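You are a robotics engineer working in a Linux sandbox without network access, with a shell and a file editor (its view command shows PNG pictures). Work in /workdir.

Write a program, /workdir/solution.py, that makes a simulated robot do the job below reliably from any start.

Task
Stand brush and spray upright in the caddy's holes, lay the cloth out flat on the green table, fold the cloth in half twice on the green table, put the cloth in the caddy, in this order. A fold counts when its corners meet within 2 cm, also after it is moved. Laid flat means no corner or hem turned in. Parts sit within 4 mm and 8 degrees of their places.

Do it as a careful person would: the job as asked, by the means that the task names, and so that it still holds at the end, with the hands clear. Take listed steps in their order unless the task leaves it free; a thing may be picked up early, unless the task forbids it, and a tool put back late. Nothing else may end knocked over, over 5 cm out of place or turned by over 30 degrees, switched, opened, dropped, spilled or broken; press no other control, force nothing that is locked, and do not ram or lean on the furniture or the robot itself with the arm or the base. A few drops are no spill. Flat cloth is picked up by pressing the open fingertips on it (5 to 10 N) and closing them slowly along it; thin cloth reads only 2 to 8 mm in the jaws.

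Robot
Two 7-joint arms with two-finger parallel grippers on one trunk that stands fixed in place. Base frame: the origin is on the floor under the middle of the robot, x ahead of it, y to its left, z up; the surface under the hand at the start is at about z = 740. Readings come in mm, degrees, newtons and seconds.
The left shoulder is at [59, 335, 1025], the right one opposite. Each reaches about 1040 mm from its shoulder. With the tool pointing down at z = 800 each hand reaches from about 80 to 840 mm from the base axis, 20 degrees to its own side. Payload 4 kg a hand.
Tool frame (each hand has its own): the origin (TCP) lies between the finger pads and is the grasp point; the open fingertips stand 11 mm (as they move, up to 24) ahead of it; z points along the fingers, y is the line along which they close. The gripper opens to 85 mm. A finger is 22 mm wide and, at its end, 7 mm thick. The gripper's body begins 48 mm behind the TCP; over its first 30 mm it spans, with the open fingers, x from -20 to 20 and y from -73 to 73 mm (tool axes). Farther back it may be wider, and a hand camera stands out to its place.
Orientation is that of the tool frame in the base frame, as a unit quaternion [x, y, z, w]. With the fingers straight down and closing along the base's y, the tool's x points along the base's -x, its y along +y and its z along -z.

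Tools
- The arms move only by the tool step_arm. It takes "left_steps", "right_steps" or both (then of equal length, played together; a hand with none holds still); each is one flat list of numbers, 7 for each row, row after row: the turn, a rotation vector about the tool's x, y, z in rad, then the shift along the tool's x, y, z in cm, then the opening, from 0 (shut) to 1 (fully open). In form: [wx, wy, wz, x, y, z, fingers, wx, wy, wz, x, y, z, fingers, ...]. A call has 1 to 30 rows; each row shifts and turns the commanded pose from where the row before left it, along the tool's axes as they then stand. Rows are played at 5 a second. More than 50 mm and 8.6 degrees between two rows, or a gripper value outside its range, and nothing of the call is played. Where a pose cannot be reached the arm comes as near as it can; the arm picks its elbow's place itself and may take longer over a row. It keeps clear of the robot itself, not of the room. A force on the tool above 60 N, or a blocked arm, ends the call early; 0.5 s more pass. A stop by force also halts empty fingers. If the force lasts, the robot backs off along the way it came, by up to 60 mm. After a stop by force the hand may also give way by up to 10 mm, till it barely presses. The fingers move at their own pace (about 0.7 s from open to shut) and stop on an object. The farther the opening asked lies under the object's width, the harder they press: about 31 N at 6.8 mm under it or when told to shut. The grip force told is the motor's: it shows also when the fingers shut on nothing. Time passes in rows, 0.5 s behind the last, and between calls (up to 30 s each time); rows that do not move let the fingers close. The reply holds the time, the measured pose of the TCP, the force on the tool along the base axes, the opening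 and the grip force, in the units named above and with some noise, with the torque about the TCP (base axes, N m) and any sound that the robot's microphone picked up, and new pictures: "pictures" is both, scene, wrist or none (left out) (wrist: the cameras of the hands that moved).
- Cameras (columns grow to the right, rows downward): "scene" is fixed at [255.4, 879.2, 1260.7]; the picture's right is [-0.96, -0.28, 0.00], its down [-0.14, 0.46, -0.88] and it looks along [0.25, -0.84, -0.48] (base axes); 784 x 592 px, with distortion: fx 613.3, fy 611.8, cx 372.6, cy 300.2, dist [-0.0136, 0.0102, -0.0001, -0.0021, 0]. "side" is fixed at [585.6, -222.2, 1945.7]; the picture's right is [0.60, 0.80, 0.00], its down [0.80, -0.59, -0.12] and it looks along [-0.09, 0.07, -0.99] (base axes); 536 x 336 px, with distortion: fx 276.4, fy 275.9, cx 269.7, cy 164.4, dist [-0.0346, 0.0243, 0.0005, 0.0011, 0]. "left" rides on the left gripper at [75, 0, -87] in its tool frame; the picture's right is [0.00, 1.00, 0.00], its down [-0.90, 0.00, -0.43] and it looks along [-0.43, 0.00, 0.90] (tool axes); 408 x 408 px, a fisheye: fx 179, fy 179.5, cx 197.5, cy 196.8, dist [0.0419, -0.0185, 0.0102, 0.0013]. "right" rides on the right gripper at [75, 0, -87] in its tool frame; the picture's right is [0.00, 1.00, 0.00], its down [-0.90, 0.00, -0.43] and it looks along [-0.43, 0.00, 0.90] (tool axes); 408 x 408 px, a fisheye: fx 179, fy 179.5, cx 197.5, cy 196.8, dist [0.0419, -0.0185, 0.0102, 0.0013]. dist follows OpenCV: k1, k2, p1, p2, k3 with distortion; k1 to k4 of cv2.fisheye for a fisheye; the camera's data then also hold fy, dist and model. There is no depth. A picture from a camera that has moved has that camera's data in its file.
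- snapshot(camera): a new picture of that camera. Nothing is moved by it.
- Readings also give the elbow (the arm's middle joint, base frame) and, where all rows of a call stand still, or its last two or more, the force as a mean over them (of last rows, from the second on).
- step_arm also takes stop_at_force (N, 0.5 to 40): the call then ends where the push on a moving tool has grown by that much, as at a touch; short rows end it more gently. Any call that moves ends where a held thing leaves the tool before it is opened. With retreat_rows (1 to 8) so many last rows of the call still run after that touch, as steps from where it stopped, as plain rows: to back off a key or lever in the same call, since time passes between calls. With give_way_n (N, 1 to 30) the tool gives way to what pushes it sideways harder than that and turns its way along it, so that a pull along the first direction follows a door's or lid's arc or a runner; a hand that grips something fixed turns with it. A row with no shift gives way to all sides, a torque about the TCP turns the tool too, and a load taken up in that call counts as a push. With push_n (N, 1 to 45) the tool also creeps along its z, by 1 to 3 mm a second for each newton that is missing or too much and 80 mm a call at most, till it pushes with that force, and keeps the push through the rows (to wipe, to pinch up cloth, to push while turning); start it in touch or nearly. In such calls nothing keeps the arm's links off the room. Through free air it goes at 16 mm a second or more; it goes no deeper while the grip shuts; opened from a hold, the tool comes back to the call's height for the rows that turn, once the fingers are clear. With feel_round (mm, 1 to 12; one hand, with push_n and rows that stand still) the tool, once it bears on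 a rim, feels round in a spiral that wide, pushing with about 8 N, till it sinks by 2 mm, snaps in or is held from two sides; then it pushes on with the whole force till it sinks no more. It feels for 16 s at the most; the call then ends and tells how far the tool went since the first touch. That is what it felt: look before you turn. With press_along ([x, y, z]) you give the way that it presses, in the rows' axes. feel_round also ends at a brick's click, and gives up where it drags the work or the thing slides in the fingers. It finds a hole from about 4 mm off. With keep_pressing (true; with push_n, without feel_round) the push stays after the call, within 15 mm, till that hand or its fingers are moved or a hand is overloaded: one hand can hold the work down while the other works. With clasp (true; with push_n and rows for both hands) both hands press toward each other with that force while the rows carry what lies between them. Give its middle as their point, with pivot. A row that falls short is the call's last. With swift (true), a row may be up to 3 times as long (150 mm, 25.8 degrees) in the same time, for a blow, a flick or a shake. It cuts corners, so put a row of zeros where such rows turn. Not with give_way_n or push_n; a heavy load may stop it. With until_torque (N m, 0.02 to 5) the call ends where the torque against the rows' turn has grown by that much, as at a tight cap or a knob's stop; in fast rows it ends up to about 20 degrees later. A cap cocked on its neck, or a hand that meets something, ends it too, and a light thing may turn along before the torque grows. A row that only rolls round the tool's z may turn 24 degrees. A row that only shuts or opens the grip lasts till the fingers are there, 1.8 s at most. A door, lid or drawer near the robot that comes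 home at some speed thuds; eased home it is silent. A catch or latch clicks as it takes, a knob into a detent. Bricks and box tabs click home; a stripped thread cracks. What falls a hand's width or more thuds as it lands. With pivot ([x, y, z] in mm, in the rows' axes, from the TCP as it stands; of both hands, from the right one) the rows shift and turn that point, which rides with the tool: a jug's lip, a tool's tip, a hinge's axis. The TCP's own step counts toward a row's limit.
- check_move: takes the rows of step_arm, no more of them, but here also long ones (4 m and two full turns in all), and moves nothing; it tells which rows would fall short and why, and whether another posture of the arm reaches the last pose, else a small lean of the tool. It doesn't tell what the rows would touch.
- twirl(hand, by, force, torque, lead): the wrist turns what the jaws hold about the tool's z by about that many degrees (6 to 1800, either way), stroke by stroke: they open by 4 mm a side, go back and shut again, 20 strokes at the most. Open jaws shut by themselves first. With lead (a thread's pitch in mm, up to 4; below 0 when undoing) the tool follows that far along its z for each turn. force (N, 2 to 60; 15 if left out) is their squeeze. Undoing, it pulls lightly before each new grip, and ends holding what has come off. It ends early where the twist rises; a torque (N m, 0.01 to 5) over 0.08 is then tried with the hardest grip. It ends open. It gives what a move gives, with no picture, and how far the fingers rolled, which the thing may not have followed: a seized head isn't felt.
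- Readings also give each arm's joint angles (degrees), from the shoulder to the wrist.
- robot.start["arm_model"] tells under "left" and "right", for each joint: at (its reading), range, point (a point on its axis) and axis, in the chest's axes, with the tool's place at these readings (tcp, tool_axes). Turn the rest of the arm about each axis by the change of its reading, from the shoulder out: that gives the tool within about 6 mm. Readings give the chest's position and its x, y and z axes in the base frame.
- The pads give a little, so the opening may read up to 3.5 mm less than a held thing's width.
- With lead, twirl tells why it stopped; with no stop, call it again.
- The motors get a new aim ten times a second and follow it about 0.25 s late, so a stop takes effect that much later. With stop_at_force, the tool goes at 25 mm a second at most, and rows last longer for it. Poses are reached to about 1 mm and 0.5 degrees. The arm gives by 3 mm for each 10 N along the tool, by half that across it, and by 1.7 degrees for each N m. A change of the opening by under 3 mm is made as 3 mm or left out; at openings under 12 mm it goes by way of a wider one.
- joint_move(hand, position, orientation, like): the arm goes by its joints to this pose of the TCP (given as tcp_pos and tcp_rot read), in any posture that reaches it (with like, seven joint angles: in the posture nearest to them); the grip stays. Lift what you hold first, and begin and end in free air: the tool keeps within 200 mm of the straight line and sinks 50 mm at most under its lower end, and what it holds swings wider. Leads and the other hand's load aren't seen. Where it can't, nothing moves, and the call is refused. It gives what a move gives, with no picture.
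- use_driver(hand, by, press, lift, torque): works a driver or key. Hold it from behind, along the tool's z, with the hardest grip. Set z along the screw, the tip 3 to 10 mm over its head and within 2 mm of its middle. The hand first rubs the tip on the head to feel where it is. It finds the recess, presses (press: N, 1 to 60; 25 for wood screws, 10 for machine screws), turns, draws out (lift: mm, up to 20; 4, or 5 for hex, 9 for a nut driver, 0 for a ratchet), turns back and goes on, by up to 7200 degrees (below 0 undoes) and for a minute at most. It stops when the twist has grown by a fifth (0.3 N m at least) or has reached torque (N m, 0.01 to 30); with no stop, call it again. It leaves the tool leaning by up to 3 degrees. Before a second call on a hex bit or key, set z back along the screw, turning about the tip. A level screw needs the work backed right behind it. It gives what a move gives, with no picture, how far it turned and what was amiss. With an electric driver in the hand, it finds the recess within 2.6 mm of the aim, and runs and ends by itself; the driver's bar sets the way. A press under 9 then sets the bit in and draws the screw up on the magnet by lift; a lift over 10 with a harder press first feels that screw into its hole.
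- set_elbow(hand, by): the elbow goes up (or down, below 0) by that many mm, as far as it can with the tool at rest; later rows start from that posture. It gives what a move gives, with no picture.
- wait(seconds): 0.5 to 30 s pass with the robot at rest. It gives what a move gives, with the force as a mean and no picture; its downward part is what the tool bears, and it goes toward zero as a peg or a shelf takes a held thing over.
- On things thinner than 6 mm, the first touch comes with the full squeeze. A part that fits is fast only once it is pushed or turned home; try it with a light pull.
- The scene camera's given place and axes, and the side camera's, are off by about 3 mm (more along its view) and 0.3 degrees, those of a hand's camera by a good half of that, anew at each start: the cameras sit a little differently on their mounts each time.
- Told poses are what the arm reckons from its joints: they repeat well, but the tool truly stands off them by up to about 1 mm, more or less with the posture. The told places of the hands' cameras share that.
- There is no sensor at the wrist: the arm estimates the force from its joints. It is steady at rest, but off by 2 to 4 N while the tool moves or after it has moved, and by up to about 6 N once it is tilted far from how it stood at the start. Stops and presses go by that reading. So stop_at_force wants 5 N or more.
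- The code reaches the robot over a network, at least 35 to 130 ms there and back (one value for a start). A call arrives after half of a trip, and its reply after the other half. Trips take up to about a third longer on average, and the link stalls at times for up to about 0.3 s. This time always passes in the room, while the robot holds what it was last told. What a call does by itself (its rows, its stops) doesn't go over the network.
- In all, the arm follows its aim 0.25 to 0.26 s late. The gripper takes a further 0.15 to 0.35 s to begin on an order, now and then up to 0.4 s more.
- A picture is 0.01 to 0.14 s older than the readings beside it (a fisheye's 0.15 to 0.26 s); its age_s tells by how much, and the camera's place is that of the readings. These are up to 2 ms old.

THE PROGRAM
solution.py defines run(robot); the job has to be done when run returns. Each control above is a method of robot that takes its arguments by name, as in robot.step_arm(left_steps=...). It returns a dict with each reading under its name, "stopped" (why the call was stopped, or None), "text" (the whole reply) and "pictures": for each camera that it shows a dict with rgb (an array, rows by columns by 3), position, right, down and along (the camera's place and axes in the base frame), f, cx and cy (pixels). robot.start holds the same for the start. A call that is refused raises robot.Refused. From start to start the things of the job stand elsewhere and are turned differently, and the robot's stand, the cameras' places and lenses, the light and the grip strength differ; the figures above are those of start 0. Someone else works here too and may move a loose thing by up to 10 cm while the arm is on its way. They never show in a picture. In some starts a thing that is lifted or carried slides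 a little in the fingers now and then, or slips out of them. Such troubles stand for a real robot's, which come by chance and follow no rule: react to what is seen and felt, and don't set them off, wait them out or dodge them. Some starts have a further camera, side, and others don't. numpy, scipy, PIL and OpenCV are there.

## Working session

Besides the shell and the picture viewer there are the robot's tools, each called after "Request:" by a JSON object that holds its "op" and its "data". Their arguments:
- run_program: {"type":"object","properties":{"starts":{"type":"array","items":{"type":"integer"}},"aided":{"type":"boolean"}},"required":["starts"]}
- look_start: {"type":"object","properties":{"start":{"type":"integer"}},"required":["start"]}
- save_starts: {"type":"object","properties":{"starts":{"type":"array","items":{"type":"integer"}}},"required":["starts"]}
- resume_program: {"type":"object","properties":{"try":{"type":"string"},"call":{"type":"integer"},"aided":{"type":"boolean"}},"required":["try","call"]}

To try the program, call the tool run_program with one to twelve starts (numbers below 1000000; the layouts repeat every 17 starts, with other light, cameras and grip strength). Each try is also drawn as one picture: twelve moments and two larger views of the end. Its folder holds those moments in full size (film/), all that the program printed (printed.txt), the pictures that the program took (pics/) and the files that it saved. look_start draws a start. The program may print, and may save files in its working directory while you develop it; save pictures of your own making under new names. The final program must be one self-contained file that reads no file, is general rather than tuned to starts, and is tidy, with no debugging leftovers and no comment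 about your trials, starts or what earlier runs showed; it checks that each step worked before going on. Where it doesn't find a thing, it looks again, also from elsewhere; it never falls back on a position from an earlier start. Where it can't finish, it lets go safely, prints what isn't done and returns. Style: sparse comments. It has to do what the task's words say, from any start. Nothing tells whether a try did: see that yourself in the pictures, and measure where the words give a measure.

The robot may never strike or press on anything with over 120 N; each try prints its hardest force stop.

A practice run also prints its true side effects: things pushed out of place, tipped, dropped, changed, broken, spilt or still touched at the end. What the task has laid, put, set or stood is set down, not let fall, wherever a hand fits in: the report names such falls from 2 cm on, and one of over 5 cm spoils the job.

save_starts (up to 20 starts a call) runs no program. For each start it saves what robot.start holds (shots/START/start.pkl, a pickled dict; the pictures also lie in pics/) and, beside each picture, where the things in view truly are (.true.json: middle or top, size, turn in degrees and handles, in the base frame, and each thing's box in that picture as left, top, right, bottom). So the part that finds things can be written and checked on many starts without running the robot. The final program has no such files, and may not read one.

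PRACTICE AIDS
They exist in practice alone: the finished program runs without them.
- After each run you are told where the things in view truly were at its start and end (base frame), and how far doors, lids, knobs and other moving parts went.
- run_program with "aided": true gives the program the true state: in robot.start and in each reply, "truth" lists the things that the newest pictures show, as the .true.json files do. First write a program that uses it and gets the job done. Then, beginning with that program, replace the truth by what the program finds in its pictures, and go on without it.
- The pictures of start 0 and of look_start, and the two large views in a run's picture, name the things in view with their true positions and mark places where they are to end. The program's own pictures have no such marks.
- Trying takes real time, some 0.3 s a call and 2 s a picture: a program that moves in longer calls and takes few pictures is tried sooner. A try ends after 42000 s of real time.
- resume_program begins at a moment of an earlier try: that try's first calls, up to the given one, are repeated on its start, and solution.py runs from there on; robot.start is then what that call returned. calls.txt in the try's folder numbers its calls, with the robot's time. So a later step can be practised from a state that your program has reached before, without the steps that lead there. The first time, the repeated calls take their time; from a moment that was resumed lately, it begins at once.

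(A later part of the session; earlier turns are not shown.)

```bash
cd /workdir && cat dev/shape.py dev/cloth.py
```

```text
def plan_view(cam, box, z, res=1.0):
    X, Y = np.meshgrid(np.arange(box[0], box[1], res), np.arange(box[2], box[3], res), indexing="ij")
    uv = cam.project(np.stack([X, Y, np.full_like(X, z)], -1)).astype(np.float32)
    return cv2.remap(cam.rgb, uv[..., 0], uv[..., 1], cv2.INTER_LINEAR).astype(np.float32)


def blueness(f):
    s = f.sum(-1) + 30
    return np.minimum((f[..., 2] - f[..., 1]) / s, (f[..., 2] - f[..., 0]) / s - 0.04)


def disc(r):
    return cv2.getStructuringElement(cv2.MORPH_ELLIPSE, (2 * r + 1, 2 * r + 1))


def fit_line(q):
    m = q.mean(0)
    d = np.linalg.eigh(np.cov((q - m).T))[1][:, 1]
    return m, d * (1 if d @ (q[-1] - q[0]) >= 0 else -1)


def cross_lines(a, b):
    return a[0] + a[1] * np.linalg.solve(np.array([a[1], -b[1]]).T, b[0] - a[0])[0]


class Corner:
    def __init__(self, c, seen, i):
        n = len(c)
        self.i, self.sides, self.runs, lines = i, [], [], []
        for sg in (1, -1):
            q = c[(i + sg * np.arange(5, min(310, n // 2))) % n]
            k = 12
            while k + 4 <= len(q):
                m, d = fit_line(q[:k + 4])
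                if np.abs((q[:k + 4] - m) @ perp(d)).max() > 1.3 + k / 60:
                    break
                k += 4
            lines.append(fit_line(q[:min(k, 45)]))
            self.sides.append(lines[-1][1])
            self.runs.append(k + 5)
        self.angle = math.degrees(math.acos(np.clip(self.sides[0] @ self.sides[1], -1, 1)))
        self.tip, self.blunt = c[i], 8.0
        if 25 < self.angle < 150:
            x = cross_lines(*lines)
            self.blunt = float(np.linalg.norm(c[(i + np.arange(-8, 9)) % n] - x, axis=1).min())
            if self.blunt < 7:
                self.tip = x
        self.inward = unit(perp(self.sides[0]) - perp(self.sides[1]) + self.sides[0] + self.sides[1])
        self.seen = bool(seen[(i + np.arange(-25, 26)) % n].all())
        self.worth = (math.exp(-((self.angle - 89) / 16) ** 2) * min(1, min(self.runs) / 55) ** 1.5
                      * (0.7 + 0.3 * min(1, max(self.runs) / 80)) / (1 + (self.blunt / 5.5) ** 4) * self.seen)


class Shape:
    """The cloth's outline on the table's plane, with its corners."""

    def __init__(self, cam, box, z):
        self.origin = vec(box[0], box[2])
        self.image = cv2.GaussianBlur(plan_view(cam, box, z), (0, 0), 1.0)
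        blue = blueness(self.image) > 0.048
        mask = cv2.morphologyEx(blue.astype(np.uint8), cv2.MORPH_CLOSE, disc(1))
        found = cv2.findContours(mask, cv2.RETR_EXTERNAL, cv2.CHAIN_APPROX_NONE)[0]
        best = max(found, key=cv2.contourArea, default=None)
        self.area = 0.0 if best is None else cv2.contourArea(best)
        self.corners, self.whole = [], False
        if self.area < 600:
            self.area = 0.0
            return
        self.mask = cv2.drawContours(np.zeros_like(mask), [best], -1, 1, -1)
        c = best[:, 0, ::-1].astype(float)
        if np.sum(c[:, 0] * np.roll(c[:, 1], -1) - c[:, 1] * np.roll(c[:, 0], -1)) < 0:
            c = c[::-1]
        c = sum(np.roll(c, k, 0) for k in (-1, 0, 1)) / 3
        c = np.r_[c, c[:1]]
        s = np.r_[0, np.cumsum(np.linalg.norm(np.diff(c, axis=0), axis=1))]
        c = np.stack([np.interp(np.arange(0, s[-1]), s, c[:, k]) for k in (0, 1)], -1)
        light = self.image.sum(-1)
        hidden = (light < 0.3 * np.median(light[light > 90])) & (cv2.dilate(self.mask, disc(2)) == 0)
        hidden[[0, -1]] = hidden[:, [0, -1]] = True
        hidden = cv2.dilate(hidden.astype(np.uint8), disc(9))
        seen = hidden[tuple(np.round(c).astype(int).T)] == 0
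        self.whole = bool(seen.all())
        self.c = c = c + self.origin
        self.centre = np.argwhere(self.mask).mean(0) + self.origin
        a, b = np.roll(c, -12, 0) - c, np.roll(c, 12, 0) - c
        inner = np.degrees(np.arctan2(a[:, 0] * b[:, 1] - a[:, 1] * b[:, 0], (a * b).sum(1))) % 360
        least = np.min([np.roll(inner, k) for k in range(-9, 10)], 0)
        self.corners = [Corner(c, seen, i) for i in np.flatnonzero((inner == least) & (inner < 145))]

    def covers(self, pts):
        k = np.round(np.asarray(pts) - self.origin).astype(int).reshape(-1, 2)
        inside = ((k >= 0) & (k < self.mask.shape)).all(1)
        return np.where(inside, self.mask[tuple(np.clip(k, 0, np.array(self.mask.shape) - 1).T)], 0)

    def footing(self, xy, yaw, width):
        """The smaller share of a fingertip that would stand on cloth."""
        d = toward(yaw)
        along = np.arange(-10, 11, 2.0)[:, None] * d
        return min(self.covers(xy + along + perp(d) * s * (width / 2 + 3.5)).mean() for s in (1, -1))

    def quad(self):
        """The four outermost corners, counterclockwise, and how far the outline strays from their sides."""
        box = cv2.boxPoints(cv2.minAreaRect(self.c.astype(np.float32))).astype(float)
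        box = box[np.argsort([heading(p - self.centre) for p in box])]
        pts = []
        for k in range(4):
            out = unit(unit(box[k] - box[k - 1]) + unit(box[k] - box[(k + 1) % 4]))
            p = self.c[np.argmax(self.c @ out)]
            near = [q.tip for q in self.corners if norm(q.tip - p) < 8]
            pts.append(near[0] if near else p)
        pts = np.array(pts)
        poly = pts.astype(np.float32)
        stray = max(abs(cv2.pointPolygonTest(poly, (float(x), float(y)), True)) for x, y in self.c[::3])
        return pts, stray


SIDE = 300.0
PINCH = 40.0
OUT = {"left": 1, "right": -1}
INWARD = {"left": 270, "right": 90}


class Trouble(Exception):
    pass


def lowest_points(cam, top, floor):
    """Rays to the lowest tips of the cloth that hangs from top, with their heights."""
    side = perp(unit((top - cam.p)[:2]))
    S, Z = np.meshgrid(np.arange(-140.0, 140), np.arange(top[2] - 40, floor - 40, -1))
    pts = np.concatenate([top[:2] + S[..., None] * side, Z[..., None]], -1)
    uv = cam.project(pts).astype(np.float32)
    f = cv2.GaussianBlur(cv2.remap(cam.rgb, uv[..., 0], uv[..., 1], cv2.INTER_LINEAR).astype(np.float32), (0, 0), 1.2)
    blue = (blueness(f) > 0.055) & (f[..., 1] - f[..., 0] > 0.4 * (f[..., 2] - f[..., 0])) & (f[..., 2] > 45)
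    n, labels, stats, _ = cv2.connectedComponentsWithStats(cv2.morphologyEx(blue.astype(np.uint8), cv2.MORPH_OPEN, disc(1)))
    if n < 2 or stats[1:, 4].max() < 500:
        return []
    mask = labels == 1 + np.argmax(stats[1:, 4])
    depth = np.where(mask.any(0), len(mask) - 1 - np.argmax(mask[::-1], 0), -1)
    tips = []
    for c in np.argsort(-depth, kind="stable"):
        near = np.arange(max(0, c - 20), min(len(depth), c + 21))
        if depth[c] >= max(depth[near].max(), depth.max() - 45) and all(abs(c - k) > 20 for k, _ in tips):
            tips.append((c, pts[depth[c], int(near[depth[near] >= depth[c] - 3].mean())]))
    SHOW.append((f, mask, [(c, depth[c]) for c, _ in tips]))
    return [p for _, p in tips]


def meet(p, u, q, v):
    """The point nearest to two lines, and by how much they miss each other."""
    s, t = np.linalg.lstsq(np.array([u, -v]).T, q - p, rcond=None)[0]
    return (p + s * u + q + t * v) / 2, norm(p + s * u - q - t * v)


class ClothWork:
    def tip(self, h):
        return self.p[h] + TIP * self.R[h][:, 2]

    def park(self, h):
        at = vec(400, self.mid + OUT[h] * 330, self.z + 290)
        return to(at, vec(pick_yaw(h, at, 180 + OUT[h] * 60, now=self.a[h][0]), 0, 0))

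    def shape(self, h):
        return Shape(self.look(h), self.box, self.z + 1.5)

    def view(self, h, xy, height=420, yaw=180, also=None):
        """Look straight down on a place with one hand's camera."""
        at = P(xy + toward(yaw) * 80, self.z + height - 87 - TIP)
        legs = [{h: tip_to(h, at, yaw, 85), **(also or {})}]
        low = [k for k in legs[0] if self.p[k][2] < self.z + 70]
        if low:
            legs.insert(0, {k: to(P(self.p[k], self.z + 90)) for k in low})
        self.move(*legs)
        return self.shape(h)

    def pinch(self, grips, width=PINCH):
        """Press the open fingertips on the cloth and close them along it."""
        legs = [{h: tip_to(h, P(g, self.z + 65), yaw, width) for h, (g, yaw) in grips.items()}]
        for h in HANDS:
            if h not in grips and not self.holds(h):
                legs[0][h] = self.park(h)
        low = [h for h in legs[0] if self.tip(h)[2] < self.z + 50]
        if low:
            legs.insert(0, {h: to(P(self.p[h], self.z + 65 + TIP)) for h in low})
        self.move(*legs, {**{h: to(P(g, self.z + TIP + 4), (yaw, 0, 0)) for h, (g, yaw) in grips.items()}, "speed": 160})
        steps = [width, *np.linspace(width, 7, round(width / 9) + 1)]
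        self.move(*[{h: to(w=w) for h in grips} for w in steps], push_n=7)
        self.move({h: to(self.p[h] + UP * 3.5) for h in grips}, {h: to(w=0) for h in grips})
        return all(self.holds(h) for h in grips)

    def holds(self, h):
        return self.w[h] == 0 and self.width(h) > 0.5

    def let_go(self, hands, width=30):
        self.move({h: to(w=width) for h in hands}, {"rows": 1},
                  {h: to(self.p[h] + UP * 60) for h in hands}, speed=150)

    def corner_grip(self, s, q):
        yaw = heading(q.inward)
        for depth in range(28, 60, 2):
            g = q.tip + q.inward * depth
            if s.footing(g, yaw, PINCH) > 0.7:
                break
        return g, yaw

    def both(self, centre, angle, span, z, yaws):
        """Leg that holds the two grips level, the left one toward angle."""
        return {h: tip_to(h, P(centre + OUT[h] * toward(angle) * span / 2, z), yaws[h]) for h in HANDS}

    def reach_in(self, h, point, aim, back, w=None):
        """Pose of a nearly level hand, camera below, that stands back from a point."""
        a = leaned(INWARD[h] + OUT[h] * aim, toward(INWARD[h] + OUT[h] * aim) * 70)
        return to(point - back * pose_rot(a)[:, 2], a, w)

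    def sight_tip(self, f, top, guess):
        """Find the lowest corner of the hanging cloth from two sides."""
        views = []
        for aim in (-12, 28):
            self.move({f: self.reach_in(f, guess + UP * 45, aim, 125, 85)})
            cam = self.look(f)
            tips = lowest_points(cam, top, self.z)
            if not tips:
                return None
            views.append([(cam.p, unit(p - cam.p)) for p in tips])
            guess = P(top, max(tips[0][2], self.z + 70))
        found = [meet(*a, *b) for a in views[0] for b in views[1]]
        log("   tips", *["%s %.1f" % (p, miss) for p, miss in found])
        found = [(p[2] + 3 * miss + 0.1 * norm((p - top)[:2]), p) for p, miss in found
                 if miss < 12 and norm((p - top)[:2]) < 130 and p[2] > self.z + 45]
        return min(found, key=lambda x: x[0])[1] if found else None

    def catch_corner(self, h):
        """Let the cloth hang from hand h and take its lowest corner with the other hand."""
        f = other(h)
        top = vec(570, self.mid + (25 if h == "left" else -15), self.z + 500)
        here, guess = self.tip(h), P(top, self.z + 130)
        legs = [{h: tip_to(h, top, INWARD[h]), f: self.reach_in(f, guess + UP * 45, -12, 125, 85)}]
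        if here[2] < self.z + 300:
            legs.insert(0, {h: tip_to(h, P((here + top) / 2, self.z + 330), (self.a[h][0] + INWARD[h]) / 2),
                            f: to(vec(500, self.mid + OUT[f] * 260, self.z + 250), (INWARD[f], 0, 0), 85)})
        self.move(*legs)
        for _ in range(3):
            if not self.holds(h):
                return False
            tip = self.sight_tip(f, top, guess)
            note(self, "hang")
            if tip is None:
                continue
            guess = P(top, tip[2])
            grip = tip + unit(top - tip) * 27
            self.move({f: self.reach_in(f, grip, 28, 70)}, {f: self.reach_in(f, grip, 28, 0), "speed": 120}, {f: to(w=0)})
            if self.holds(f):
                return True
            self.move({f: to(w=85)}, {f: self.reach_in(f, grip, 28, 125)})
        return False

    def stretch(self, centre, most, z, yaws):
        self.move(self.both(centre, 90, most, z, yaws), stop_at_force=5, speed=25)
        return norm(self.tip("left") - self.tip("right"))

    def draw_down(self, start, end, span, drop, yaws):
        """Lay the cloth that hangs from both hands by drawing it along the table."""
        path = ((0.2, drop - 10), (0.55, drop * 0.62), (0.85, 50), (1, 5))
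        self.move(*[self.both(start + (end - start) * t, 90, span, self.z + z, yaws) for t, z in path], speed=200)

    def lay_tent(self, h):
        """From a point in hand h and the corner below it: lay the cloth down doubled, so that a side corner shows."""
        f = other(h)
        span = norm(self.tip(h) - self.p[f])
        start, end, z = vec(660, self.mid + 10), vec(max(345, self.near + 60), self.mid + 10), self.z + 290
        mid = (self.tip(h) + self.tip(f)) / 2
        legs = []
        for t in (1 / 3, 2 / 3):
            c, d = mid + (P(start, z) - mid) * t, rot((1, 0, 0), -OUT[h] * 90 * t) @ UP * (span - 35) / 2
            aim = INWARD[f] + OUT[f] * 28 * (1 - t)
            legs.append({h: tip_to(h, c + d, INWARD[h]), f: tip_to(f, c - d, aim, lean=toward(aim) * 70 * (1 - t))})
        self.move(*legs, self.both(start, 90, span - 25, z, INWARD))
        if not all(self.holds(k) for k in HANDS):
            return False
        got = self.stretch(start, span + 20, z, INWARD)
        log("   tent span %.0f got %.0f" % (span, got))
        self.draw_down(start, end, got - 4, 265, INWARD)
        return self.holds(f)

    def lay_flat(self, bodies, way):
        """Lift two neighbouring corners, pull the hem between them taut and lay the cloth out."""
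        x0, x1 = (max(300, self.near + 20), 675) if way > 0 else (700, 385)
        start, end = vec(x0, self.mid), vec(x1, self.mid)
        l, r = self.tip("left"), self.tip("right")
        centre, swing, span = (l + r)[:2] / 2, wrap(90 - heading(l - r)), norm(l - r)
        turn = self.turns(bodies, 90 - swing, way)
        legs = []
        for t, lift in ((0.05, 0.25), (0.35, 0.7), (0.7, 0.95), (1, 1)):
            yaws = {h: self.a[h][0] + turn[h] * t for h in HANDS}
            legs.append(self.both(centre + (start - centre) * t, 90 - swing * (1 - t), span + (SIDE - 70 - span) * min(1, 2 * t),
                                  self.z + 310 * lift, yaws))
        self.move(*legs)
        if all(self.holds(h) for h in HANDS):
            span = self.stretch(start, SIDE - 20, self.z + 310, yaws)
            log("   hem span %.0f" % span)
            self.draw_down(start, end, span - 6, 285, yaws)

    def turns(self, bodies, line, way):
        """Turn of each hand after which the cloth trails from it inward and against the way of laying."""
        swing = wrap(90 - line)
        return {h: swing + wrap(INWARD[h] - OUT[h] * 45 * way - bodies[h] - swing) for h in HANDS}

    def spread(self, s, corners):
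        """Pinch the given corners, of which a hand may hold one already, and lay the cloth out by them."""
        grips = {h: self.corner_grip(s, q) for h, q in corners.items()}
        note(self, "spread", s, grips.values())
        at = {h: grips[h][0] if h in grips else self.tip(h)[:2] for h in HANDS}
        bodies = {h: grips[h][1] if h in grips else self.a[h][0] for h in HANDS}
        line = heading(at["left"] - at["right"])
        way = 1 if perp(toward(line)) @ sum(q.inward for q in corners.values()) > 0 else -1
        turn = self.turns(bodies, line, way)
        for h, (g, body) in grips.items():
            later = vec(self.near + 100 if way > 0 else 500, self.mid + OUT[h] * 125)
            grips[h] = (g, pick_yaw(h, g, body, then=(later, turn[h])))
        if not self.pinch(grips):
            missed = [h for h in grips if not self.holds(h)]
            self.move({h: to(self.p[h] + UP * 12) for h in missed}, {h: to(w=PINCH + 10) for h in missed})
            if not self.pinch({h: (grips[h][0] + corners[h].inward * 6, grips[h][1]) for h in missed}, PINCH + 10):
                return
        self.lay_flat(bodies, way)

    def is_flat(self, s):
        if not s.area or not s.whole:
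            return False
        pts, stray = s.quad()
        sides = np.linalg.norm(pts - np.roll(pts, 1, 0), axis=1)
        log("   flat? area %.3f stray %.1f" % (s.area / SIDE ** 2, stray), sides)
        return s.area > 0.93 * SIDE ** 2 and stray < 12 and sides.min() > SIDE - 20

    def free_edge(self, s):
        """Two sound corners with a whole hem between them, by the hand that is to take each."""
        best = None
        for p in s.corners:
            for q in s.corners:
                d = q.tip - p.tip
                if min(p.worth, q.worth) < 0.5 or not SIDE - 28 < norm(d) < SIDE + 10:
                    continue
                if p.sides[0] @ unit(d) < 0.95 or q.sides[1] @ unit(d) > -0.95 or abs(unit(d)[1]) < 0.5:
                    continue
                worth = p.worth * q.worth + 0.5 * abs(unit(d)[1])
                if best is None or worth > best[0]:
                    best = (worth, dict(zip(HANDS, (q, p) if d[1] > 0 else (p, q))))

    def put_down(self):
        """Lower whatever is held to the table and let it go."""
        hands = [h for h in HANDS if self.w[h] == 0]
        high = [h for h in hands if self.holds(h) and self.tip(h)[2] > self.z + 30]
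        if high:
            self.move({h: tip_to(h, vec(self.near + 250, self.mid + OUT[h] * 110, self.z + 25), self.a[h][0]) for h in high})
        if hands:
            self.let_go(hands)

    def survey(self, at=None):
        at = vec(self.near + 260, self.mid) if at is None else at
        h = "left" if at[1] > -40 else "right"
        s = self.view(h, at, also={other(h): self.park(other(h))})
        if s.area and not s.whole:
            s = self.view(h, s.centre, 460)
        return s

    def on_table(self, g, margin=30):
        return self.near + margin < g[0] < self.far - margin and self.right + margin < g[1] < self.left - margin

    def first_grip(self, s):
        best = None
        for q in s.corners:
            g, body = self.corner_grip(s, q)
            for h in HANDS:
                if self.on_table(g) and in_reach(h, P(g, self.z), (0, 0, 0)):
                    worth = (q.worth + 0.1 * q.seen + norm(q.tip - s.centre) / 500 - norm(g - SHOULDER[h]) / 3000
                             - 0.5 * sum(norm(g - m) < 25 for m in self.tried))
                    if best is None or worth > best[0]:
                        best = (worth, h, g, body)
        if best is None:
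            raise Trouble("no part of the cloth can be reached")
        _, h, g, body = best
        self.tried.append(g)
        note(self, "first", s, [(g, body)])
        return h if self.pinch({h: (g, pick_yaw(h, g, body, now=INWARD[h]))}) else None

    def neighbour(self, s, h):
        """A sound corner one hem away from the corner that hand h holds."""
        here, best = self.tip(h)[:2], None
        for q in s.corners:
            d = here - q.tip
            along = max(e @ unit(d) for e in q.sides)
            if q.worth > 0.3 and SIDE - 65 < norm(d) < SIDE + 5 and along > 0.9 and (best is None or q.worth > best.worth):
                best = q
        return best

    def unfold(self, h):
        """With some of the cloth in hand h, work toward two neighbouring corners and lay it out by them."""
        for _ in range(3):
            f = other(h)
            if not self.catch_corner(h):
                return
            if norm(self.tip(h) - self.p[f]) > 290:
                if not self.lay_tent(h):
                    return
                self.let_go([h])
                s = self.view(h, vec(self.tip(f)[0] + 150, self.mid + OUT[h] * 20), 330, 180 + OUT[h] * 45)
                q = self.neighbour(s, f) if s.area else None
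                if q:
                    return self.spread(s, {h: q})
                note(self, "tent", s)
            else:
                self.move({h: to(w=40)}, {"rows": 1}, {h: self.park(h)})
            h = f

    def flatten(self, at, rounds=5):
        self.tried, relays = [], 0
        for k in range(rounds + 1):
            s = self.survey(at)
            at = None
            if not s.area:
                raise Trouble("the cloth is not to be seen")
            if self.is_flat(s):
                note(self, "flat", s)
                return s
            if k == rounds or self.robot.t > 170:
                break
            corners = self.free_edge(s) if relays < 2 else None
            relays = relays + 1 if corners else 0
            if corners:
                self.spread(s, corners)
            else:
                h = self.first_grip(s)
                if h:
                    self.unfold(h)
            self.put_down()
        note(self, "last", s)
        raise Trouble("the cloth does not lie flat")
```

```bash
cd /workdir && cat dev/dbg.py dev/t6.py; cat brief.py mont.py
```

```text
import time as _time, pickle as _pickle, os as _os
_LOG = open("log.txt", "a")
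_N = [0]
SHOW = []
_T0 = _time.time()
try:
    K = int(_os.getcwd().split("start")[-1].split("_")[0])
except ValueError:
    K = 0
np.set_printoptions(precision=1, suppress=True, linewidth=200)


def log(*a):
    print(*[("%.2f" % x if isinstance(x, float) else x) for x in a], file=_LOG, flush=True)


def T(r, name):
    for t in (r.get("truth") or []):
        if t["name"] == name and ("centre" in t or name != "caddy"):
            return t


class Spy:
    def __init__(self, robot):
        self._r, self.start, self.Refused = robot, robot.start, robot.Refused
        self.n, self.cloth, self.t, self.truth = 0, T(robot.start, "cloth"), 0, robot.start.get("truth")

    def __getattr__(self, name):
        f = getattr(self._r, name)

        def call(**k):
            r = f(**k)
            self.n += 1
            self.t = r.get("time", self.t)
            if name == "snapshot":
                self.cloth = T(r, "cloth") or self.cloth
                self.truth = r.get("truth")
            elif name != "check_move":
                extra = [l for l in r["text"].split("\n") if not l.startswith(("left_", "right_", "chest", "time")) and "joints allow" not in l]
                hs = [h for h in HANDS if h + "_steps" in k or k.get("hand") == h]
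                log(f"  #{self.n} t={self.t}", {a: b for a, b in k.items() if not a.endswith("steps")} or "",
                    *[f"| {h[0]} {r[h+'_tcp_pos']} F{r[h+'_force']} w{r[h+'_width']} g{r[h+'_grasp_force']} j{[round(j) for j in r[h+'_joint angles']]}" for h in hs], *[e[:150] for e in extra])
            return r
        return call


def note(job, tag, s=None, marks=()):
    rb = job.robot
    t = rb.cloth
    _N[0] += 1
    log(f"== {_N[0]:02d} {tag} call={rb.n} t={rb.t} real={_time.time()-_T0:.0f}", "" if not t else f"true {[[round(x) for x in c] for c in t['own_corners']]} top {t['top_z']} open {t['lies_open']}")
    if SHOW:
        ims = []
        for f, m, tips in SHOW:
            im = np.ascontiguousarray(f.astype(np.uint8)[..., ::-1])
            cv2.drawContours(im, cv2.findContours(m.astype(np.uint8), cv2.RETR_EXTERNAL, cv2.CHAIN_APPROX_NONE)[0], -1, (0, 255, 255), 1)
            for c in tips:
                cv2.circle(im, (int(c[0]), int(c[1])), 5, (0, 0, 255), 1)
            ims.append(im)
        cv2.imwrite(f"{_N[0]:02d}_{tag}.png", np.hstack(ims))
        SHOW.clear()
    if s is not None:
        im = np.ascontiguousarray(s.image.astype(np.uint8)[..., ::-1])
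        px = lambda p: tuple(int(round(x)) for x in (np.array(p[:2]) - s.origin)[::-1])
        if s.area:
            for q in s.corners:
                cv2.circle(im, px(q.tip), 4, (0, 0, 255) if q.worth > 0.5 else (0, 200, 255) if q.worth > 0.15 else (128, 128, 128), 1)
            log("     area %.3f whole %s" % (s.area / 9e4, s.whole), *[f"[{q.tip} a{q.angle:.0f} r{q.runs} b{q.blunt:.1f} w{q.worth:.2f}]" for q in s.corners if q.worth > 0.1])
        for c in (t["own_corners"] if t else []):
            cv2.drawMarker(im, px(c), (255, 255, 255), cv2.MARKER_CROSS, 7)
        for g, y in marks:
            d = toward(y)
            for sg in (1, -1):
                cv2.line(im, px(g + perp(d) * sg * 17 - d * 11), px(g + perp(d) * sg * 17 + d * 11), (255, 0, 255), 3)
        cv2.imwrite(f"{_N[0]:02d}_{tag}.png", im[::-1, ::-1])


class Job(Arms, ClothWork):
    def __init__(self, robot):
        super().__init__(robot)
        tb = TABLE or T(robot.start, "green table")["top"]
        self.z = 740.0
        self.near, self.far, self.right, self.left = tb[0] - 345, tb[0] + 345, tb[1] - 440, tb[1] + 440
        self.box = (self.near - 40, self.far, self.right, self.left + 40)
        self.mid = max(0, tb[1] - 183 + 215)

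    def fold1(self, s, variant, tilt):
        pts, _ = s.quad()
        far = sorted(pts, key=lambda p: p[0])
        src = dict(zip(HANDS, sorted(far[2:], key=lambda p: -p[1])))
        dst = dict(zip(HANDS, sorted(far[:2], key=lambda p: -p[1])))
        u = unit(sum(dst[h] - src[h] for h in HANDS))
        grips, ends = {}, {}
        for h in HANDS:
            v = unit(src[other(h)] - src[h])
            if variant == 0:
                a, c, back, body = 23, 23, 45, heading(u + v)
            elif variant == 1:
                a, c, back, body = 27, 14, 42, heading(v)
            else:
                a, c, back, body = 13, 27, 32, heading(u)
            g = src[h] + u * a + v * c
            ends[h] = dst[h] - u * back + v * c
            grips[h] = (g, pick_yaw(h, g, body, then=(ends[h], 0)))
        note(self, "fold1", s, grips.values())
        if not self.pinch(grips):
            log("pinch failed")
        legs = []
        for t, z, k in ((0.1, 45, 0), (0.4, 105, 0.2), (0.6, 105, 0.6), (0.9, 45, 1), (1, 7 + tilt / 6, 1)):
            legs.append({h: tip_to(h, P(grips[h][0] + (ends[h] - grips[h][0]) * t, self.z + z), grips[h][1], lean=-u * tilt * k) for h in HANDS})
        self.move(*legs, speed=140)
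        self.robot.snapshot(camera="scene"); self.robot.snapshot(camera="left")
        note(self, "held")
        self.move({h: to(w=30) for h in HANDS}, {"rows": 1}, {h: to(self.p[h] - self.R[h][:, 2] * 40 + UP * 20) for h in HANDS}, speed=100)
        s = self.survey(sum(dst.values()) / 2 - u * 75)
        note(self, "folded1", s)
        c = np.array(self.robot.cloth["own_corners"])[:, :2]
        log("FOLD1 variant", variant, "tilt", tilt, *[f"{h} {[np.round([(p - dst[h]) @ u, (p - dst[h]) @ unit(dst[other(h)] - dst[h])]).tolist() for p in c if norm(p - dst[h]) < 100]}" for h in HANDS])
        return s

    def fold2(self, s, variant):
        pts, _ = s.quad()
        by = sorted(pts, key=lambda p: -p[1])
        src, dst = (by[0] + by[1]) / 2, (by[2] + by[3]) / 2
        u, h = unit(dst - src), "left"
        yaw = pick_yaw(h, src, heading(perp(u)), then=(dst, 0))
        if variant == 0:
            g, back = src + u * 29, 45
            note(self, "fold2", s, [(g, yaw)])
            self.pinch({h: (g, yaw)})
        elif variant == 1:
            yaw = pick_yaw(h, src, heading(u), then=(dst, 0))
            g, back = src + u * 13, 32
            note(self, "fold2", s, [(g, yaw)])
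            self.pinch({h: (g, yaw)})
        else:
            W, inner = (52, 44) if variant == 2 else (44, 32)
            pose = lambda w, dz=0: to(P(src + u * (inner - w / 2), self.z + TIP + dz), leaned(yaw, u * math.degrees(math.atan(2.8 / (w + 7)))), w)
            def at(w, z):
                t = pose(w)
                tip = P(src + u * (inner - w / 2), z)
                return to(tip - TIP * pose_rot(t["a"])[:, 2], t["a"], w)
            note(self, "fold2", s, [(src + u * (inner - W / 2), yaw)])
            self.move({h: at(W, self.z + 60)}, {h: at(W, self.z + 4), "speed": 150})
            z = self.tip(h)[2]
            self.move({h: at(W, z), "rows": 2}, *[{h: at(w, z)} for w in np.linspace(W, 10, 5)[1:]], push_n=7)
            self.look(h)
            self.move({h: to(self.p[h] + UP * 3.5)}, {h: to(w=0)})
            g, back = self.tip(h)[:2], inner
        end = dst - u * back
        path = [{h: tip_to(h, P(g + (end - g) * t, self.z + z), yaw)} for t, z in ((0.1, 45), (0.4, 105), (0.6, 105), (0.9, 50), (1, 14))]
        self.move(*path[:2], speed=140)
        self.robot.snapshot(camera="scene"); self.look(h)
        note(self, "lifted")
        self.move(*path[2:], speed=140)
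        self.look(h)
        self.let_go([h])
        s = self.survey(dst - u * 75)
        note(self, "folded2", s)
        log("FOLD2 variant", variant)


TABLE = None


def run(robot):
    robot = Spy(robot)
    job = Job(robot)
    i = [2, 4, 5, 6, 7, 8, 10, 13, 14, 16, 19, 21].index(K)
    try:
        s = job.flatten(vec(*robot.cloth["centre"][:2]), 3)
        s = job.fold1(s, i % 3, (i // 3 % 2) * 28)
        job.fold2(s, i % 4)
    except Trouble as e:
        log("TROUBLE", e)
    log("end real", _time.time() - _T0)
import sys,re,glob
for f in sorted(glob.glob(f'/workdir/runs/{sys.argv[1]}_start*/log.txt'),key=lambda f:int(f.split('start')[1].split('/')[0])):
    k=f.split('start')[1].split('/')[0]
    if len(sys.argv)>2 and k not in sys.argv[2:]: continue
    out=[]; prev=''
    for l in open(f):
        l=l.rstrip()
        if l.startswith('=='):
            p=l.split(); out.append(f"\n  {p[1]}{p[2]}@{p[3][5:]}")
        elif l.startswith('  #'):
            if 'push_n' in prev or 'hang' in prev: out.append('w'+'/'.join(re.findall(r' w([\d.]+) g',l)))
            m=re.search(r'j\[[^\]]*\] ([a-zA-Z].*)$',l)
            if m: out.append('!'+l.split()[0]+' '+m.group(1)[:110])
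        elif l.startswith('     area'): out.append('a'+l.split()[1])
        elif l.startswith('   tips'): out.append('tips%d'%l.count('['))
        else: out.append(l.strip()[:110])
        prev=l
    print('##',k,' '.join(out))
import sys,glob
from PIL import Image, ImageDraw
# usage: mont.py out cols cellheight files...
out,cols,H=sys.argv[1],int(sys.argv[2]),int(sys.argv[3])
fs=sys.argv[4:]
ims=[]
for f in fs:
    im=Image.open(f).convert('RGB'); im=im.resize((int(im.width*H/im.height),H),Image.BICUBIC)
    ImageDraw.Draw(im).text((3,3),'/'.join(f.split('/')[-2:]).replace('.png',''),fill=(255,0,0)); ims.append(im)
rows=[ims[i:i+cols] for i in range(0,len(ims),cols)]
W=Image.new('RGB',(max(sum(i.width for i in r) for r in rows),H*len(rows)))
for j,r in enumerate(rows):
    x=0
    for im in r: W.paste(im,(x,j*H)); x+=im.width
W.save(out); print(W.size)
```

```bash
cd /workdir && python3 brief.py 007 | cut -c1-260 | head -220; ls runs/007_start2 runs/007_start2/film
```

```text
## 2 flat? area 0.177 stray 23.0 [177.7 103.6 187.9  67.8] 
  01first@2 a0.177 w4.2 tips2 
  02hang@10 w2.3 tips1 
  03hang@17 w85.1 tips1 
  04hang@21 w85.1 tips1 
  05hang@25 w2.7 flat? area 0.214 stray 17.9 [114.1 129.1 184.7 107.9] 
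  06first@29 a0.214 w7.2 tips4 
  07hang@37 w1.9 tips1 
  08hang@44 w2.7 tent span 344 got 363 
  09spread@51 a0.453 w1.9 !#56 stopped in row 4 (right hand): the force on the tool changed by as much as was asked; the commanded pose now l hem span 248 flat? area 0.928 stray 16.7 [304.5 268.  270.2 308.7] 
  10spread@60 a0.928 w2.3/0.0 w2.7 !#68 right hand out of reach, approached as far as the arm can: row 9 (row 9: joint 6, 7 at its end (1 is at the sh !#69 right hand out of reach, approached as far as the arm can: row 3 (row 3: joint 6, 7 at its end (1 is at 
  11last@74 a0.625 TROUBLE the cloth does not lie flat end real 1890.58
## 4 flat? area 0.203 stray 38.4 [178.6  69.7 219.8  80.9] 
  01first@2 a0.203 w8.0 tips1 
  02hang@11 w2.0 tent span 296 got 315 
  03spread@18 a0.406 w2.0 hem span 280 flat? area 0.822 stray 28.7 [260.2 273.6 322.1 206.6] 
  04first@27 a0.822 w2.4 tips1 
  05hang@35 w2.4 tent span 369 got 389 
  06tent@42 a0.457 tips1 
  07hang@47 w3.6 tent span 343 got 363 
  08tent@54 a0.411 tips1 
  09hang@59 w2.8 tent span 350 got 370 
  10tent@66 a0.428 flat? area 0.455 stray 108.6 [407.1  44.  404.9  44.1] 
  11first@69 a0.455 w2.8 tips1 
  12hang@77 w2.4 tent span 358 got 378 
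  13tent@84 a0.400 tips1 
  14hang@89 w2.8 tent span 316 got 336 
  15tent@96 a0.365 tips1 
  16hang@101 w2.4 tent span 329 got 348 
  17tent@108 a0.420 flat? area 0.444 stray 108.1 [398.7  37.4 407.9  26.4] 
  18last@111 a0.444 TROUBLE the cloth does not lie flat end real 2860.09
## 5 flat? area 0.225 stray 23.8 [112.9 191.7  63.1 200.4] 
  01first@2 a0.225 w2.4 tips1 
  02hang@11 w85.2 tips1 
  03hang@15 w1.5 tips1 
  04hang@22 w2.4 tips1 
  05hang@29 w85.2 tips1 
  06hang@33 w85.2 tips1 
  07hang@37 w2.4 flat? area 0.220 stray 27.9 [172.3  75.2 185.2 115.1] 
  08first@43 a0.220 w3.2 tips2 
  09hang@51 w1.5 tips1 
  10hang@58 w1.5 tent span 335 got 354 
  11spread@65 a0.665 w2.4 hem span 280 flat? area 0.988 stray 15.7 [316.6 309.2 288.3 294.6] 
  12first@74 a0.988 w2.4 tips1 
  13hang@82 w2.0 tent span 364 got 381 
  14spread@89 a0.577 w2.0 hem span 280 flat? area 0.996 stray 8.4 [315.5 258.8 309.3 309.7] 
  15last@98 a0.996 TROUBLE the cloth does not lie flat end real 2690.23
## 6 flat? area 0.174 stray 33.6 [179.2  64.5 151.8 102.3] 
  01first@2 a0.174 w6.4 tips1 
  02hang@11 w85.1 tips1 
  03hang@15 w85.1 tips1 
  04hang@19 w4.4 flat? area 0.174 stray 26.9 [151.8 100.5 129.1  64.3] 
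  05first@23 a0.174 w9.9 tips1 
  06hang@31 w1.5 tent span 317 got 334 
  07tent@38 a0.556 tips1 
  08hang@43 w2.0 tent span 342 got 361 
  09tent@50 a0.499 tips1 
  10hang@55 w1.5 tent span 330 got 350 
  11tent@62 a0.499 flat? area 0.538 stray 74.2 [395.9  35.2 340.7 146.1] 
  12first@65 a0.538 w2.4 tips1 
  13hang@73 w3.3 tent span 360 got 380 
  14tent@80 a0.499 tips1 
  15hang@85 w2.9 tent span 326 got 346 
  16tent@92 a0.470 tips1 
  17hang@97 w2.9 tent span 339 got 358 
  18tent@104 a0.472 flat? area 0.453 stray 145.5 [432.7   0.  435.6   8.6] 
  19last@107 a0.453 TROUBLE the cloth does not lie flat end real 2574.69
## 7 flat? area 0.194 stray 27.7 [171.7  97.5 208.7  76.2] 
  01first@2 a0.194 w2.9 tips1 
  02hang@10 w1.6 tent span 331 got 350 
  03spread@17 a0.426 w1.9 !#22 stopped in row 4 (left hand): the force on the tool changed by as much as was asked; the commanded pose now li hem span 245 flat? area 0.518 stray 36.9 [ 89.1 334.4 265.2 312.6] 
  04first@26 a0.518 w2.9 tips1 
  05hang@34 w1.9 !#37 stopped in row 5 (right hand): the force on the tool changed by as much as was asked; the commanded pose now l tent span 370 got 379 
  06spread@41 a0.419 w1.6 !#46 stopped in row 7 (left hand): the held thing left the tool; the commanded pose is now the measured one flat? area 0.373 stray 42.2 [288.9 134.  306.3  52.2] 
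  07first@49 a0.373 w3.5 tips1 
  08hang@57 w1.9 tent span 320 got 338 
  09tent@64 a0.397 tips1 
  10hang@69 w1.9 tent span 323 got 341 
  11tent@76 a0.398 tips1 
  12hang@81 w2.4 !#84 stopped in row 4 (left hand): the force on the tool changed by as much as was asked; the commanded pose now li tent span 315 got 309 
  13tent@88 a0.423 flat? area 0.354 stray 113.5 [362.1  21.9 351.5  76.9] 
  14last@91 a0.354 TROUBLE the cloth does not lie flat end real 2255.26
## 8 flat? area 0.233 stray 42.7 [183.5 134.  240.7  84.5] 
  01first@4 a0.233 w1.7 tips1 
  02hang@12 w2.0 tent span 358 got 379 
  03tent@19 a0.486 tips1 
  04hang@24 w6.4 tent span 343 got 363 
  05tent@31 a0.660 tips1 
  06hang@36 w1.7 !#40 stopped in row 4 (left hand): the held thing left the tool; the commanded pose is now the measured one flat? area 0.234 stray 27.0 [186.9 109.8  94.7 167.7] 
  07first@42 a0.234 w3.2 tips1 
  08hang@50 w1.7 tips2 
  09hang@57 w3.2 tips1 
  10hang@64 w85.3 tips1 
  11hang@68 w85.3 tips2 
  12hang@72 w3.5 flat? area 0.202 stray 28.1 [126.8  80.9 143.  140.2] 
  13first@76 a0.202 w5.2 tips1 
  14hang@84 w8.1 tips1 
  15hang@91 w85.3 tips1 
  16hang@95 w85.3 tips1 
  17hang@99 w2.3 flat? area 0.204 stray 35.9 [211.    8.1 219.7  91.7] 
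  18last@103 a0.204 TROUBLE the cloth does not lie flat end real 2505.75
## 10 flat? area 0.196 stray 28.0 [184.3  66.1 166.4 118.1] 
  01first@2 a0.196 w8.1 !#6 stopped in row 4 (left hand): the held thing left the tool; the commanded pose is now the measured one flat? area 0.198 stray 28.4 [195.8  83.  180.1 107.6] 
  02first@11 a0.198 w2.7 tips1 
  03hang@19 w2.4 tent span 317 got 337 
  04spread@26 a0.407 w2.4 !#31 stopped in row 6 (right hand): the force on the tool changed by as much as was asked; the commanded pose now l hem span 256 flat? area 0.991 stray 13.4 [303.2 289.7 307.9 287.4] 
  05spread@35 a0.991 w2.7/2.1 !#40 stopped in row 5 (left hand): the force on the tool changed by as much as was asked; the commanded pose now li hem span 255 flat? area 0.994 stray 38.2 [300.9 306.  303.5 262.2] 
  06last@44 a0.994 TROUBLE the cloth does not lie flat end real 963.51
## 13 flat? area 0.193 stray 38.5 [187.7  51.8 181.2  76.7] 
  01first@2 a0.193 w6.0 
  02hang@8 w85.2 
  03hang@10 w85.2 
  04hang@12 w5.6 flat? area 0.154 stray 37.6 [154.8  90.8 156.1  11.8] 
  05first@16 a0.154 w7.2 tips1 
  06hang@24 w2.4 tips1 
  07hang@31 w85.2 tips1 
  08hang@35 w85.2 tips1 
  09hang@39 w2.4 flat? area 0.230 stray 28.2 [170.3 110.  190.2  71.4] 
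  10first@43 a0.230 w3.6 tips2 
  11hang@51 w2.0 tips1 
  12hang@58 w2.0 tent span 311 got 330 
  13spread@65 a0.615 w2.4 !#70 stopped in row 5 (left hand): the force on the tool changed by as much as was asked; the commanded pose now li hem span 272 flat? area 0.886 stray 10.7 [235.1 309.9 305.4 306.7] 
  14last@74 a0.886 TROUBLE the cloth does not lie flat end real 1781.41
## 14 flat? area 0.224 stray 40.6 [225.8  52.6 189.9  75.5] 
  01first@2 a0.224 w9.5 tips1 
  02hang@10 w1.7 tips1 
  03hang@17 w2.0 tent span 314 got 333 
  04spread@24 a0.590 w0.0 w2.5 !#33 stopped in row 5 (right hand): the force on the tool changed by as much as was asked; the commanded pose now l hem span 256 TROUBLE the cloth is not to be seen end real 1039.32
## 16 flat? area 0.200 stray 33.5 [202.2  68.9 180.5  85.6] 
  01first@2 a0.200 w2.5 tips1 
  02hang@11 w1.4 tent span 299 got 314 
  03spread@18 a0.362 w1.4 !#23 stopped in row 6 (right hand): the force on the tool changed by as much as was asked; the commanded pose now l hem span 264 flat? area 0.915 stray 20.0 [310.  241.  304.8 309.5] 
  04spread@27 a0.915 w2.5/2.2 !#31 right hand out of reach, approached as far as the arm can: row 9 (row 9: joint 6, 7 at its end (1 is at the sh !#32 right hand out of reach, approached as far as the arm can: row 3 (row 3: joint 6, 7 at its end (1 is at the s
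  05spread@37 a0.525 w2.2/2.5 !#42 stopped in row 6 (left hand): the force on the tool changed by as much as was asked; the commanded pose now li hem span 259 flat? area 1.034 stray 7.9 [314.1 305.2 306.3 310.6] 
  06flat@46 a1.034 
  07fold1@46 a1.034 w1.4/2.5 
  08held@52 
  09folded1@55 a0.475 FOLD1 variant 0 tilt 28 left [[-21.0, -3.0], [-48.0, 10.0]] right [[-86.0, 16.0], [3.0, 0.0]] 
  10fold2@55 a0.475 w2.5 
  11lifted@61 
  12folded2@66 a0.226 FOLD2 variant 1 end real 1511.98
## 19 flat? area 0.179 stray 23.6 [180.5 100.6 189.   67.7] 
  01first@2 a0.179 w2.9 tips1 
  02hang@10 w85.1 tips1 
  03hang@14 w85.1 tips1 
  04hang@18 w2.9 flat? area 0.191 stray 28.7 [118.5 102.9 139.6 105.9] 
  05first@22 a0.191 w1.5 tips2 
  06hang@30 w2.5 tent span 297 got 316 
  07tent@37 a0.609 tips1 
  08hang@42 w85.1 tips1 
  09hang@46 w85.1 tips1 
  10hang@50 w2.5 flat? area 0.230 stray 30.2 [124.1  51.4 199.6 171. ] 
  11first@54 a0.230 w2.1 tips1 
  12hang@62 w85.1 tips1 
  13hang@66 w85.1 tips1 
  14hang@70 w2.1 
  15last@76 a0.261 TROUBLE the cloth does not lie flat end real 1382.43
## 21 flat? area 0.204 stray 37.0 [180.1  67.9 216.5  83.2] 
  01first@2 a0.204 w4.8 tips1 
  02hang@10 w1.9 tips1 
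  03hang@17 w2.4 tent span 331 got 351 
  04spread@24 a0.504 w1.9 !#29 stopped in row 6 (left hand): the force on the tool changed by as much as was asked; the commanded pose now li hem span 266 flat? area 1.010 stray 23.6 [320.8 313.  310.7 283. ] 
  05first@33 a1.010 w1.9 tips1 
  06hang@41 w1.9 tent span 360 got 380 
  07spread@48 a0.661 w2.4 !#53 stopped in row 6 (right hand): the force on the tool changed by as much as was asked; the commanded pose now l hem span 271 flat? area 0.898 stray 22.9 [263.1 241.1 304.4 312.7] 
  08first@57 a0.898 w1.9 tips1 
  09hang@65 w1.9 tent span 365 got 384 
  10spread@72 a0.561 w2.4 !#77 stopped in row 5 (left hand): the force on the tool changed by as much as was asked; the commanded pose now li hem span 249 flat? area 0.877 stray 49.9 [307.  244.3 297.3 305. ] 
  11last@81 a0.877 TROUBLE the cloth does not lie flat end real 2386.30
runs/007_start2:
01_first.png
02_hang.png
03_hang.png
04_hang.png
05_hang.png
06_first.png
07_hang.png
08_hang.png
09_spread.png
10_spread.png
11_last.png
calls.txt
film
film.png
log.txt
pics
printed.txt
solution.py

runs/007_start2/film:
00_0s.png
01_12s.png
02_28s.png
03_46s.png
04_59s.png
05_72s.png
06_91s.png
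07_108s.png
08_122s.png
09_140s.png
10_163s.png
11_174s.png
```

```bash
cd /workdir && python3 mont.py /tmp/m1.png 3 400 runs/007_start2/0[2-5]_hang.png runs/007_start5/0[2,5,6]_hang.png runs/007_start6/0[23]_hang.png runs/007_start19/0[23]_hang.png runs/007_start19/08_hang.png; sed -n 1,45p runs/007_start2/log.txt | cut -c1-330
```

```text
(1344, 1600)
  #1 t=5.4  | l [417.2, 200.0, 1071.6] F[0.6, 1.0, -0.2] w85.1 g0.1 j[15, 10, -6, 91, 1, 79, -21] | r [400.8, -330.1, 1028.1] F[0.1, 2.3, 0.8] w85.1 g0.1 j[-20, 7, -22, 103, 3, 70, -63]
   flat? area 0.177 stray 23.0 [177.7 103.6 187.9  67.8]
== 01 first call=2 t=5.4 real=18 true [[593, 173, 742], [503, 159, 741], [396, 245, 741], [568, 209, 741]] top 789.0 open 0.18
     area 0.177 whole True [[510.  110.9] a91 r[37, 33] b6.1 w0.15] [[551.2 124.9] a94 r[61, 17] b2.1 w0.14] [[591.7 174.6] a81 r[37, 61] b2.8 w0.37] [[446.8 294.3] a83 r[65, 29] b1.5 w0.32] [[397.2 248.1] a76 r[29, 33] b4.9 w0.10]
  #3 t=9.1  | l [444.5, 263.4, 768.8] F[-1.9, 0.8, 0.0] w40.3 g0.1 j[16, 37, 9, 117, -12, 27, -87] | r [399.4, -330.7, 1030.8] F[-1.3, 0.9, -0.2] w85.1 g0.1 j[-20, 7, -22, 103, 2, 71, -62]
  #4 t=11.7 {'push_n': 7} | l [446.0, 263.0, 768.0] F[-0.5, 1.0, 6.7] w7.6 g2.7 j[16, 37, 9, 117, -12, 26, -87]
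  #5 t=13.0  | l [444.6, 263.6, 768.7] F[-1.8, 0.7, 2.9] w4.2 g28.1 j[16, 37, 9, 117, -12, 27, -86]
  #6 t=17.4  | l [561.8, 25.2, 1259.9] F[0.1, 0.6, -0.9] w4.2 g27.6 j[36, 29, 15, 31, -10, 100, -118] | r [594.3, -89.4, 959.0] F[-1.3, 4.7, -2.2] w85.1 g0.1 j[-24, 64, -42, 71, -33, 71, -65]
  #7 t=18.2  | r [594.4, -90.4, 956.8] F[-1.5, 4.1, -2.7] w85.1 g0.0 j[-24, 64, -42, 71, -33, 71, -65]
  #9 t=20.7  | r [514.9, -79.1, 1074.5] F[-0.3, 6.1, -1.1] w85.1 g0.1 j[-53, 44, -79, 123, -95, 12, -30]
   tips [543.5 -63.5 960.9] 2.2 [568.2 -46.2 959.1] 33.6
== 02 hang call=10 t=20.7 real=212 true [[549, -59, 954], [553, -15, 982], [568, 77, 1178], [607, 57, 1129]] top 1266.0 open 0.12
  #11 t=27.8  | r [546.0, -55.8, 986.9] F[-0.4, 4.5, -1.7] w2.3 g12.1 j[-34, 47, -55, 123, -118, 26, -1]
  #12 t=32.1  | l [400.2, 329.1, 1029.7] F[0.2, 0.5, 0.5] w39.9 g0.1 j[16, 6, 18, 104, -2, 70, -58]
  #13 t=38.4  | l [593.6, 99.8, 957.6] F[2.5, -2.4, 0.7] w85.1 g0.0 j[-8, 56, -6, 72, -60, 87, -50] | r [563.7, -20.5, 1262.4] F[-1.0, 2.6, -0.6] w2.7 g11.9 j[16, 39, -75, 27, -123, -108, 43]
  #14 t=39.2  | l [594.7, 100.4, 956.7] F[1.5, -2.0, 0.7] w85.1 g0.2 j[-9, 57, -7, 72, -60, 87, -50]
  #16 t=41.3  | l [514.8, 88.5, 960.7] F[1.2, -1.9, 0.8] w85.1 g0.0 j[-11, 35, -11, 130, -110, 58, -13]
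   tips [565.6  29.9 898. ] 35.2
== 03 hang call=17 t=41.3 real=444 true [[577, -46, 1252], [585, -18, 1001], [572, 41, 883], [646, -45, 1028]] top 1272.0 open 0.1
  #18 t=43.2  | l [593.9, 100.1, 957.0] F[-0.2, -1.3, 0.5] w85.1 g0.0 j[-9, 57, -7, 72, -59, 87, -50]
  #20 t=45.9  | l [516.5, 88.1, 961.0] F[0.2, -2.3, 1.0] w85.1 g0.0 j[-13, 36, -13, 130, -110, 57, -12]
   tips [565.3  29.6 898.4] 36.0
== 04 hang call=21 t=45.9 real=490 true [[577, -46, 1252], [585, -18, 1001], [571, 42, 884], [645, -45, 1028]] top 1272.0 open 0.1
  #22 t=47.8  | l [593.3, 100.0, 957.3] F[-0.3, -1.4, 0.6] w85.1 g0.0 j[-10, 57, -9, 72, -58, 86, -51]
  #24 t=49.7  | l [515.7, 89.1, 958.7] F[0.0, -1.2, 0.4] w85.1 g0.0 j[-14, 36, -15, 130, -110, 56, -11]
   tips [563.3  30.4 897.9] 36.4
== 05 hang call=25 t=49.7 real=532 true [[577, -46, 1252], [584, -17, 1001], [571, 41, 884], [645, -44, 1028]] top 1272.0 open 0.1
  #26 t=52.7  | r [440.2, -110.2, 788.5] F[-0.7, -0.8, 0.6] w2.7 g12.0 j[-8, 60, -66, 106, -116, -62, 5]
  #27 t=54.5  | r [440.3, -109.7, 849.9] F[-1.4, 1.5, 0.1] w29.6 g0.1 j[-10, 54, -71, 103, -123, -67, 10]
  #28 t=58.9  | l [369.5, -0.3, 1073.4] F[-0.6, 0.1, -0.3] w85.1 g0.0 j[37, 20, -14, 77, 5, 83, -51] | r [399.7, -329.3, 1030.0] F[-1.3, 2.4, -1.3] w29.6 g0.0 j[-55, 49, -108, 102, -134, -95, 64]
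   flat? area 0.214 stray 17.9 [114.1 129.1 184.7 107.9]
== 06 first call=29 t=58.9 real=603 true [[487, -161, 742], [501, -75, 741], [525, 18, 741], [531, -100, 741]] top 791.0 open 0.21
     area 0.214 whole True [[570.9  10.2] a92 r[69, 53] b3.1 w0.80]
  #30 t=62.3  | l [401.6, 329.8, 1030.6] F[-0.9, 1.1, 0.6] w85.1 g0.0 j[8, 6, 9, 104, -1, 71, -58] | r [544.9, -2.2, 766.0] F[-1.4, 2.0, 1.8] w40.3 g0.0 j[5, 82, -84, 73, -100, -86, 125]
  #31 t=66.1 {'push_n': 7} | r [545.3, -1.7, 767.4] F[-0.4, 2.6, 5.9] w8.0 g3.3 j[5, 82, -83, 73, -100, -86, 125]
  #32 t=71.8  | r [545.1, -1.8, 767.7] F[0.3, 1.6, 2.8] w7.2 g4.0 j[5, 82, -83, 73, -100, -86, 125]
  #33 t=76.3  | l [594.6, 100.6, 956.6] F[0.5, -2.5, 0.4] w85.1 g0.0 j[-12, 58, -14, 72, -55, 84, -52] | r [563.9, -20.3, 1260.7] F[-0.5, 0.7, 0.3] w3.4 g30.2 j[15, 40, -78, 28, -121, -108, 42]
  #34 t=77.1  | l [594.3, 99.3, 958.7] F[0.8, -2.2, -0.8] w85.1 g0.1 j[-12, 57, -14, 72, -55, 84, -52]
  #36 t=78.9  | l [514.3, 89.3, 1093.2] F[0.6, -1.8, 0.9] w85.1 g0.1 j[-18, 16, -18, 122, -93, 53, -46]
   tips [609.2  13.  978.9] 33.9 [622.3  50.6 978.8] 4.7 [573.3  41.7 985.5] 3.8 [588.3  73.2 984.3] 23.3
== 07 hang call=37 t=78.9 real=857 true [[626, 55, 974], [562, 55, 985], [584, -13, 1217], [526, -22, 1130]] top 1256.0 open 0.11
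  #38 t=82.4  | l [617.4, 43.9, 1004.9] F[0.1, -1.4, 0.3] w1.9 g29.2 j[-9, 37, -18, 110, -102, 46, -32]
  #39 t=86.2  | r [398.7, -329.7, 1030.0] F[-1.2, 1.0, -0.4] w39.5 g0.0 j[-54, 51, -110, 102, -133, -97, 62]
  #40 t=91.3  | l [562.2, 30.6, 1263.0] F[-0.6, 0.0, 0.4] w1.9 g29.9 j[37, 29, 18, 32, -12, 99, -116] | r [596.1, -90.9, 956.2] F[-1.1, 4.3, 0.2] w85.1 g0.0 j[-31, 95, -105, 70, -144, -71, 69]
  #41 t=92.1  | r [595.0, -89.7, 958.4] F[0.0, 3.0, -0.4] w85.1 g0.1 j[-32, 95, -105, 71, -144, -71, 69]
```

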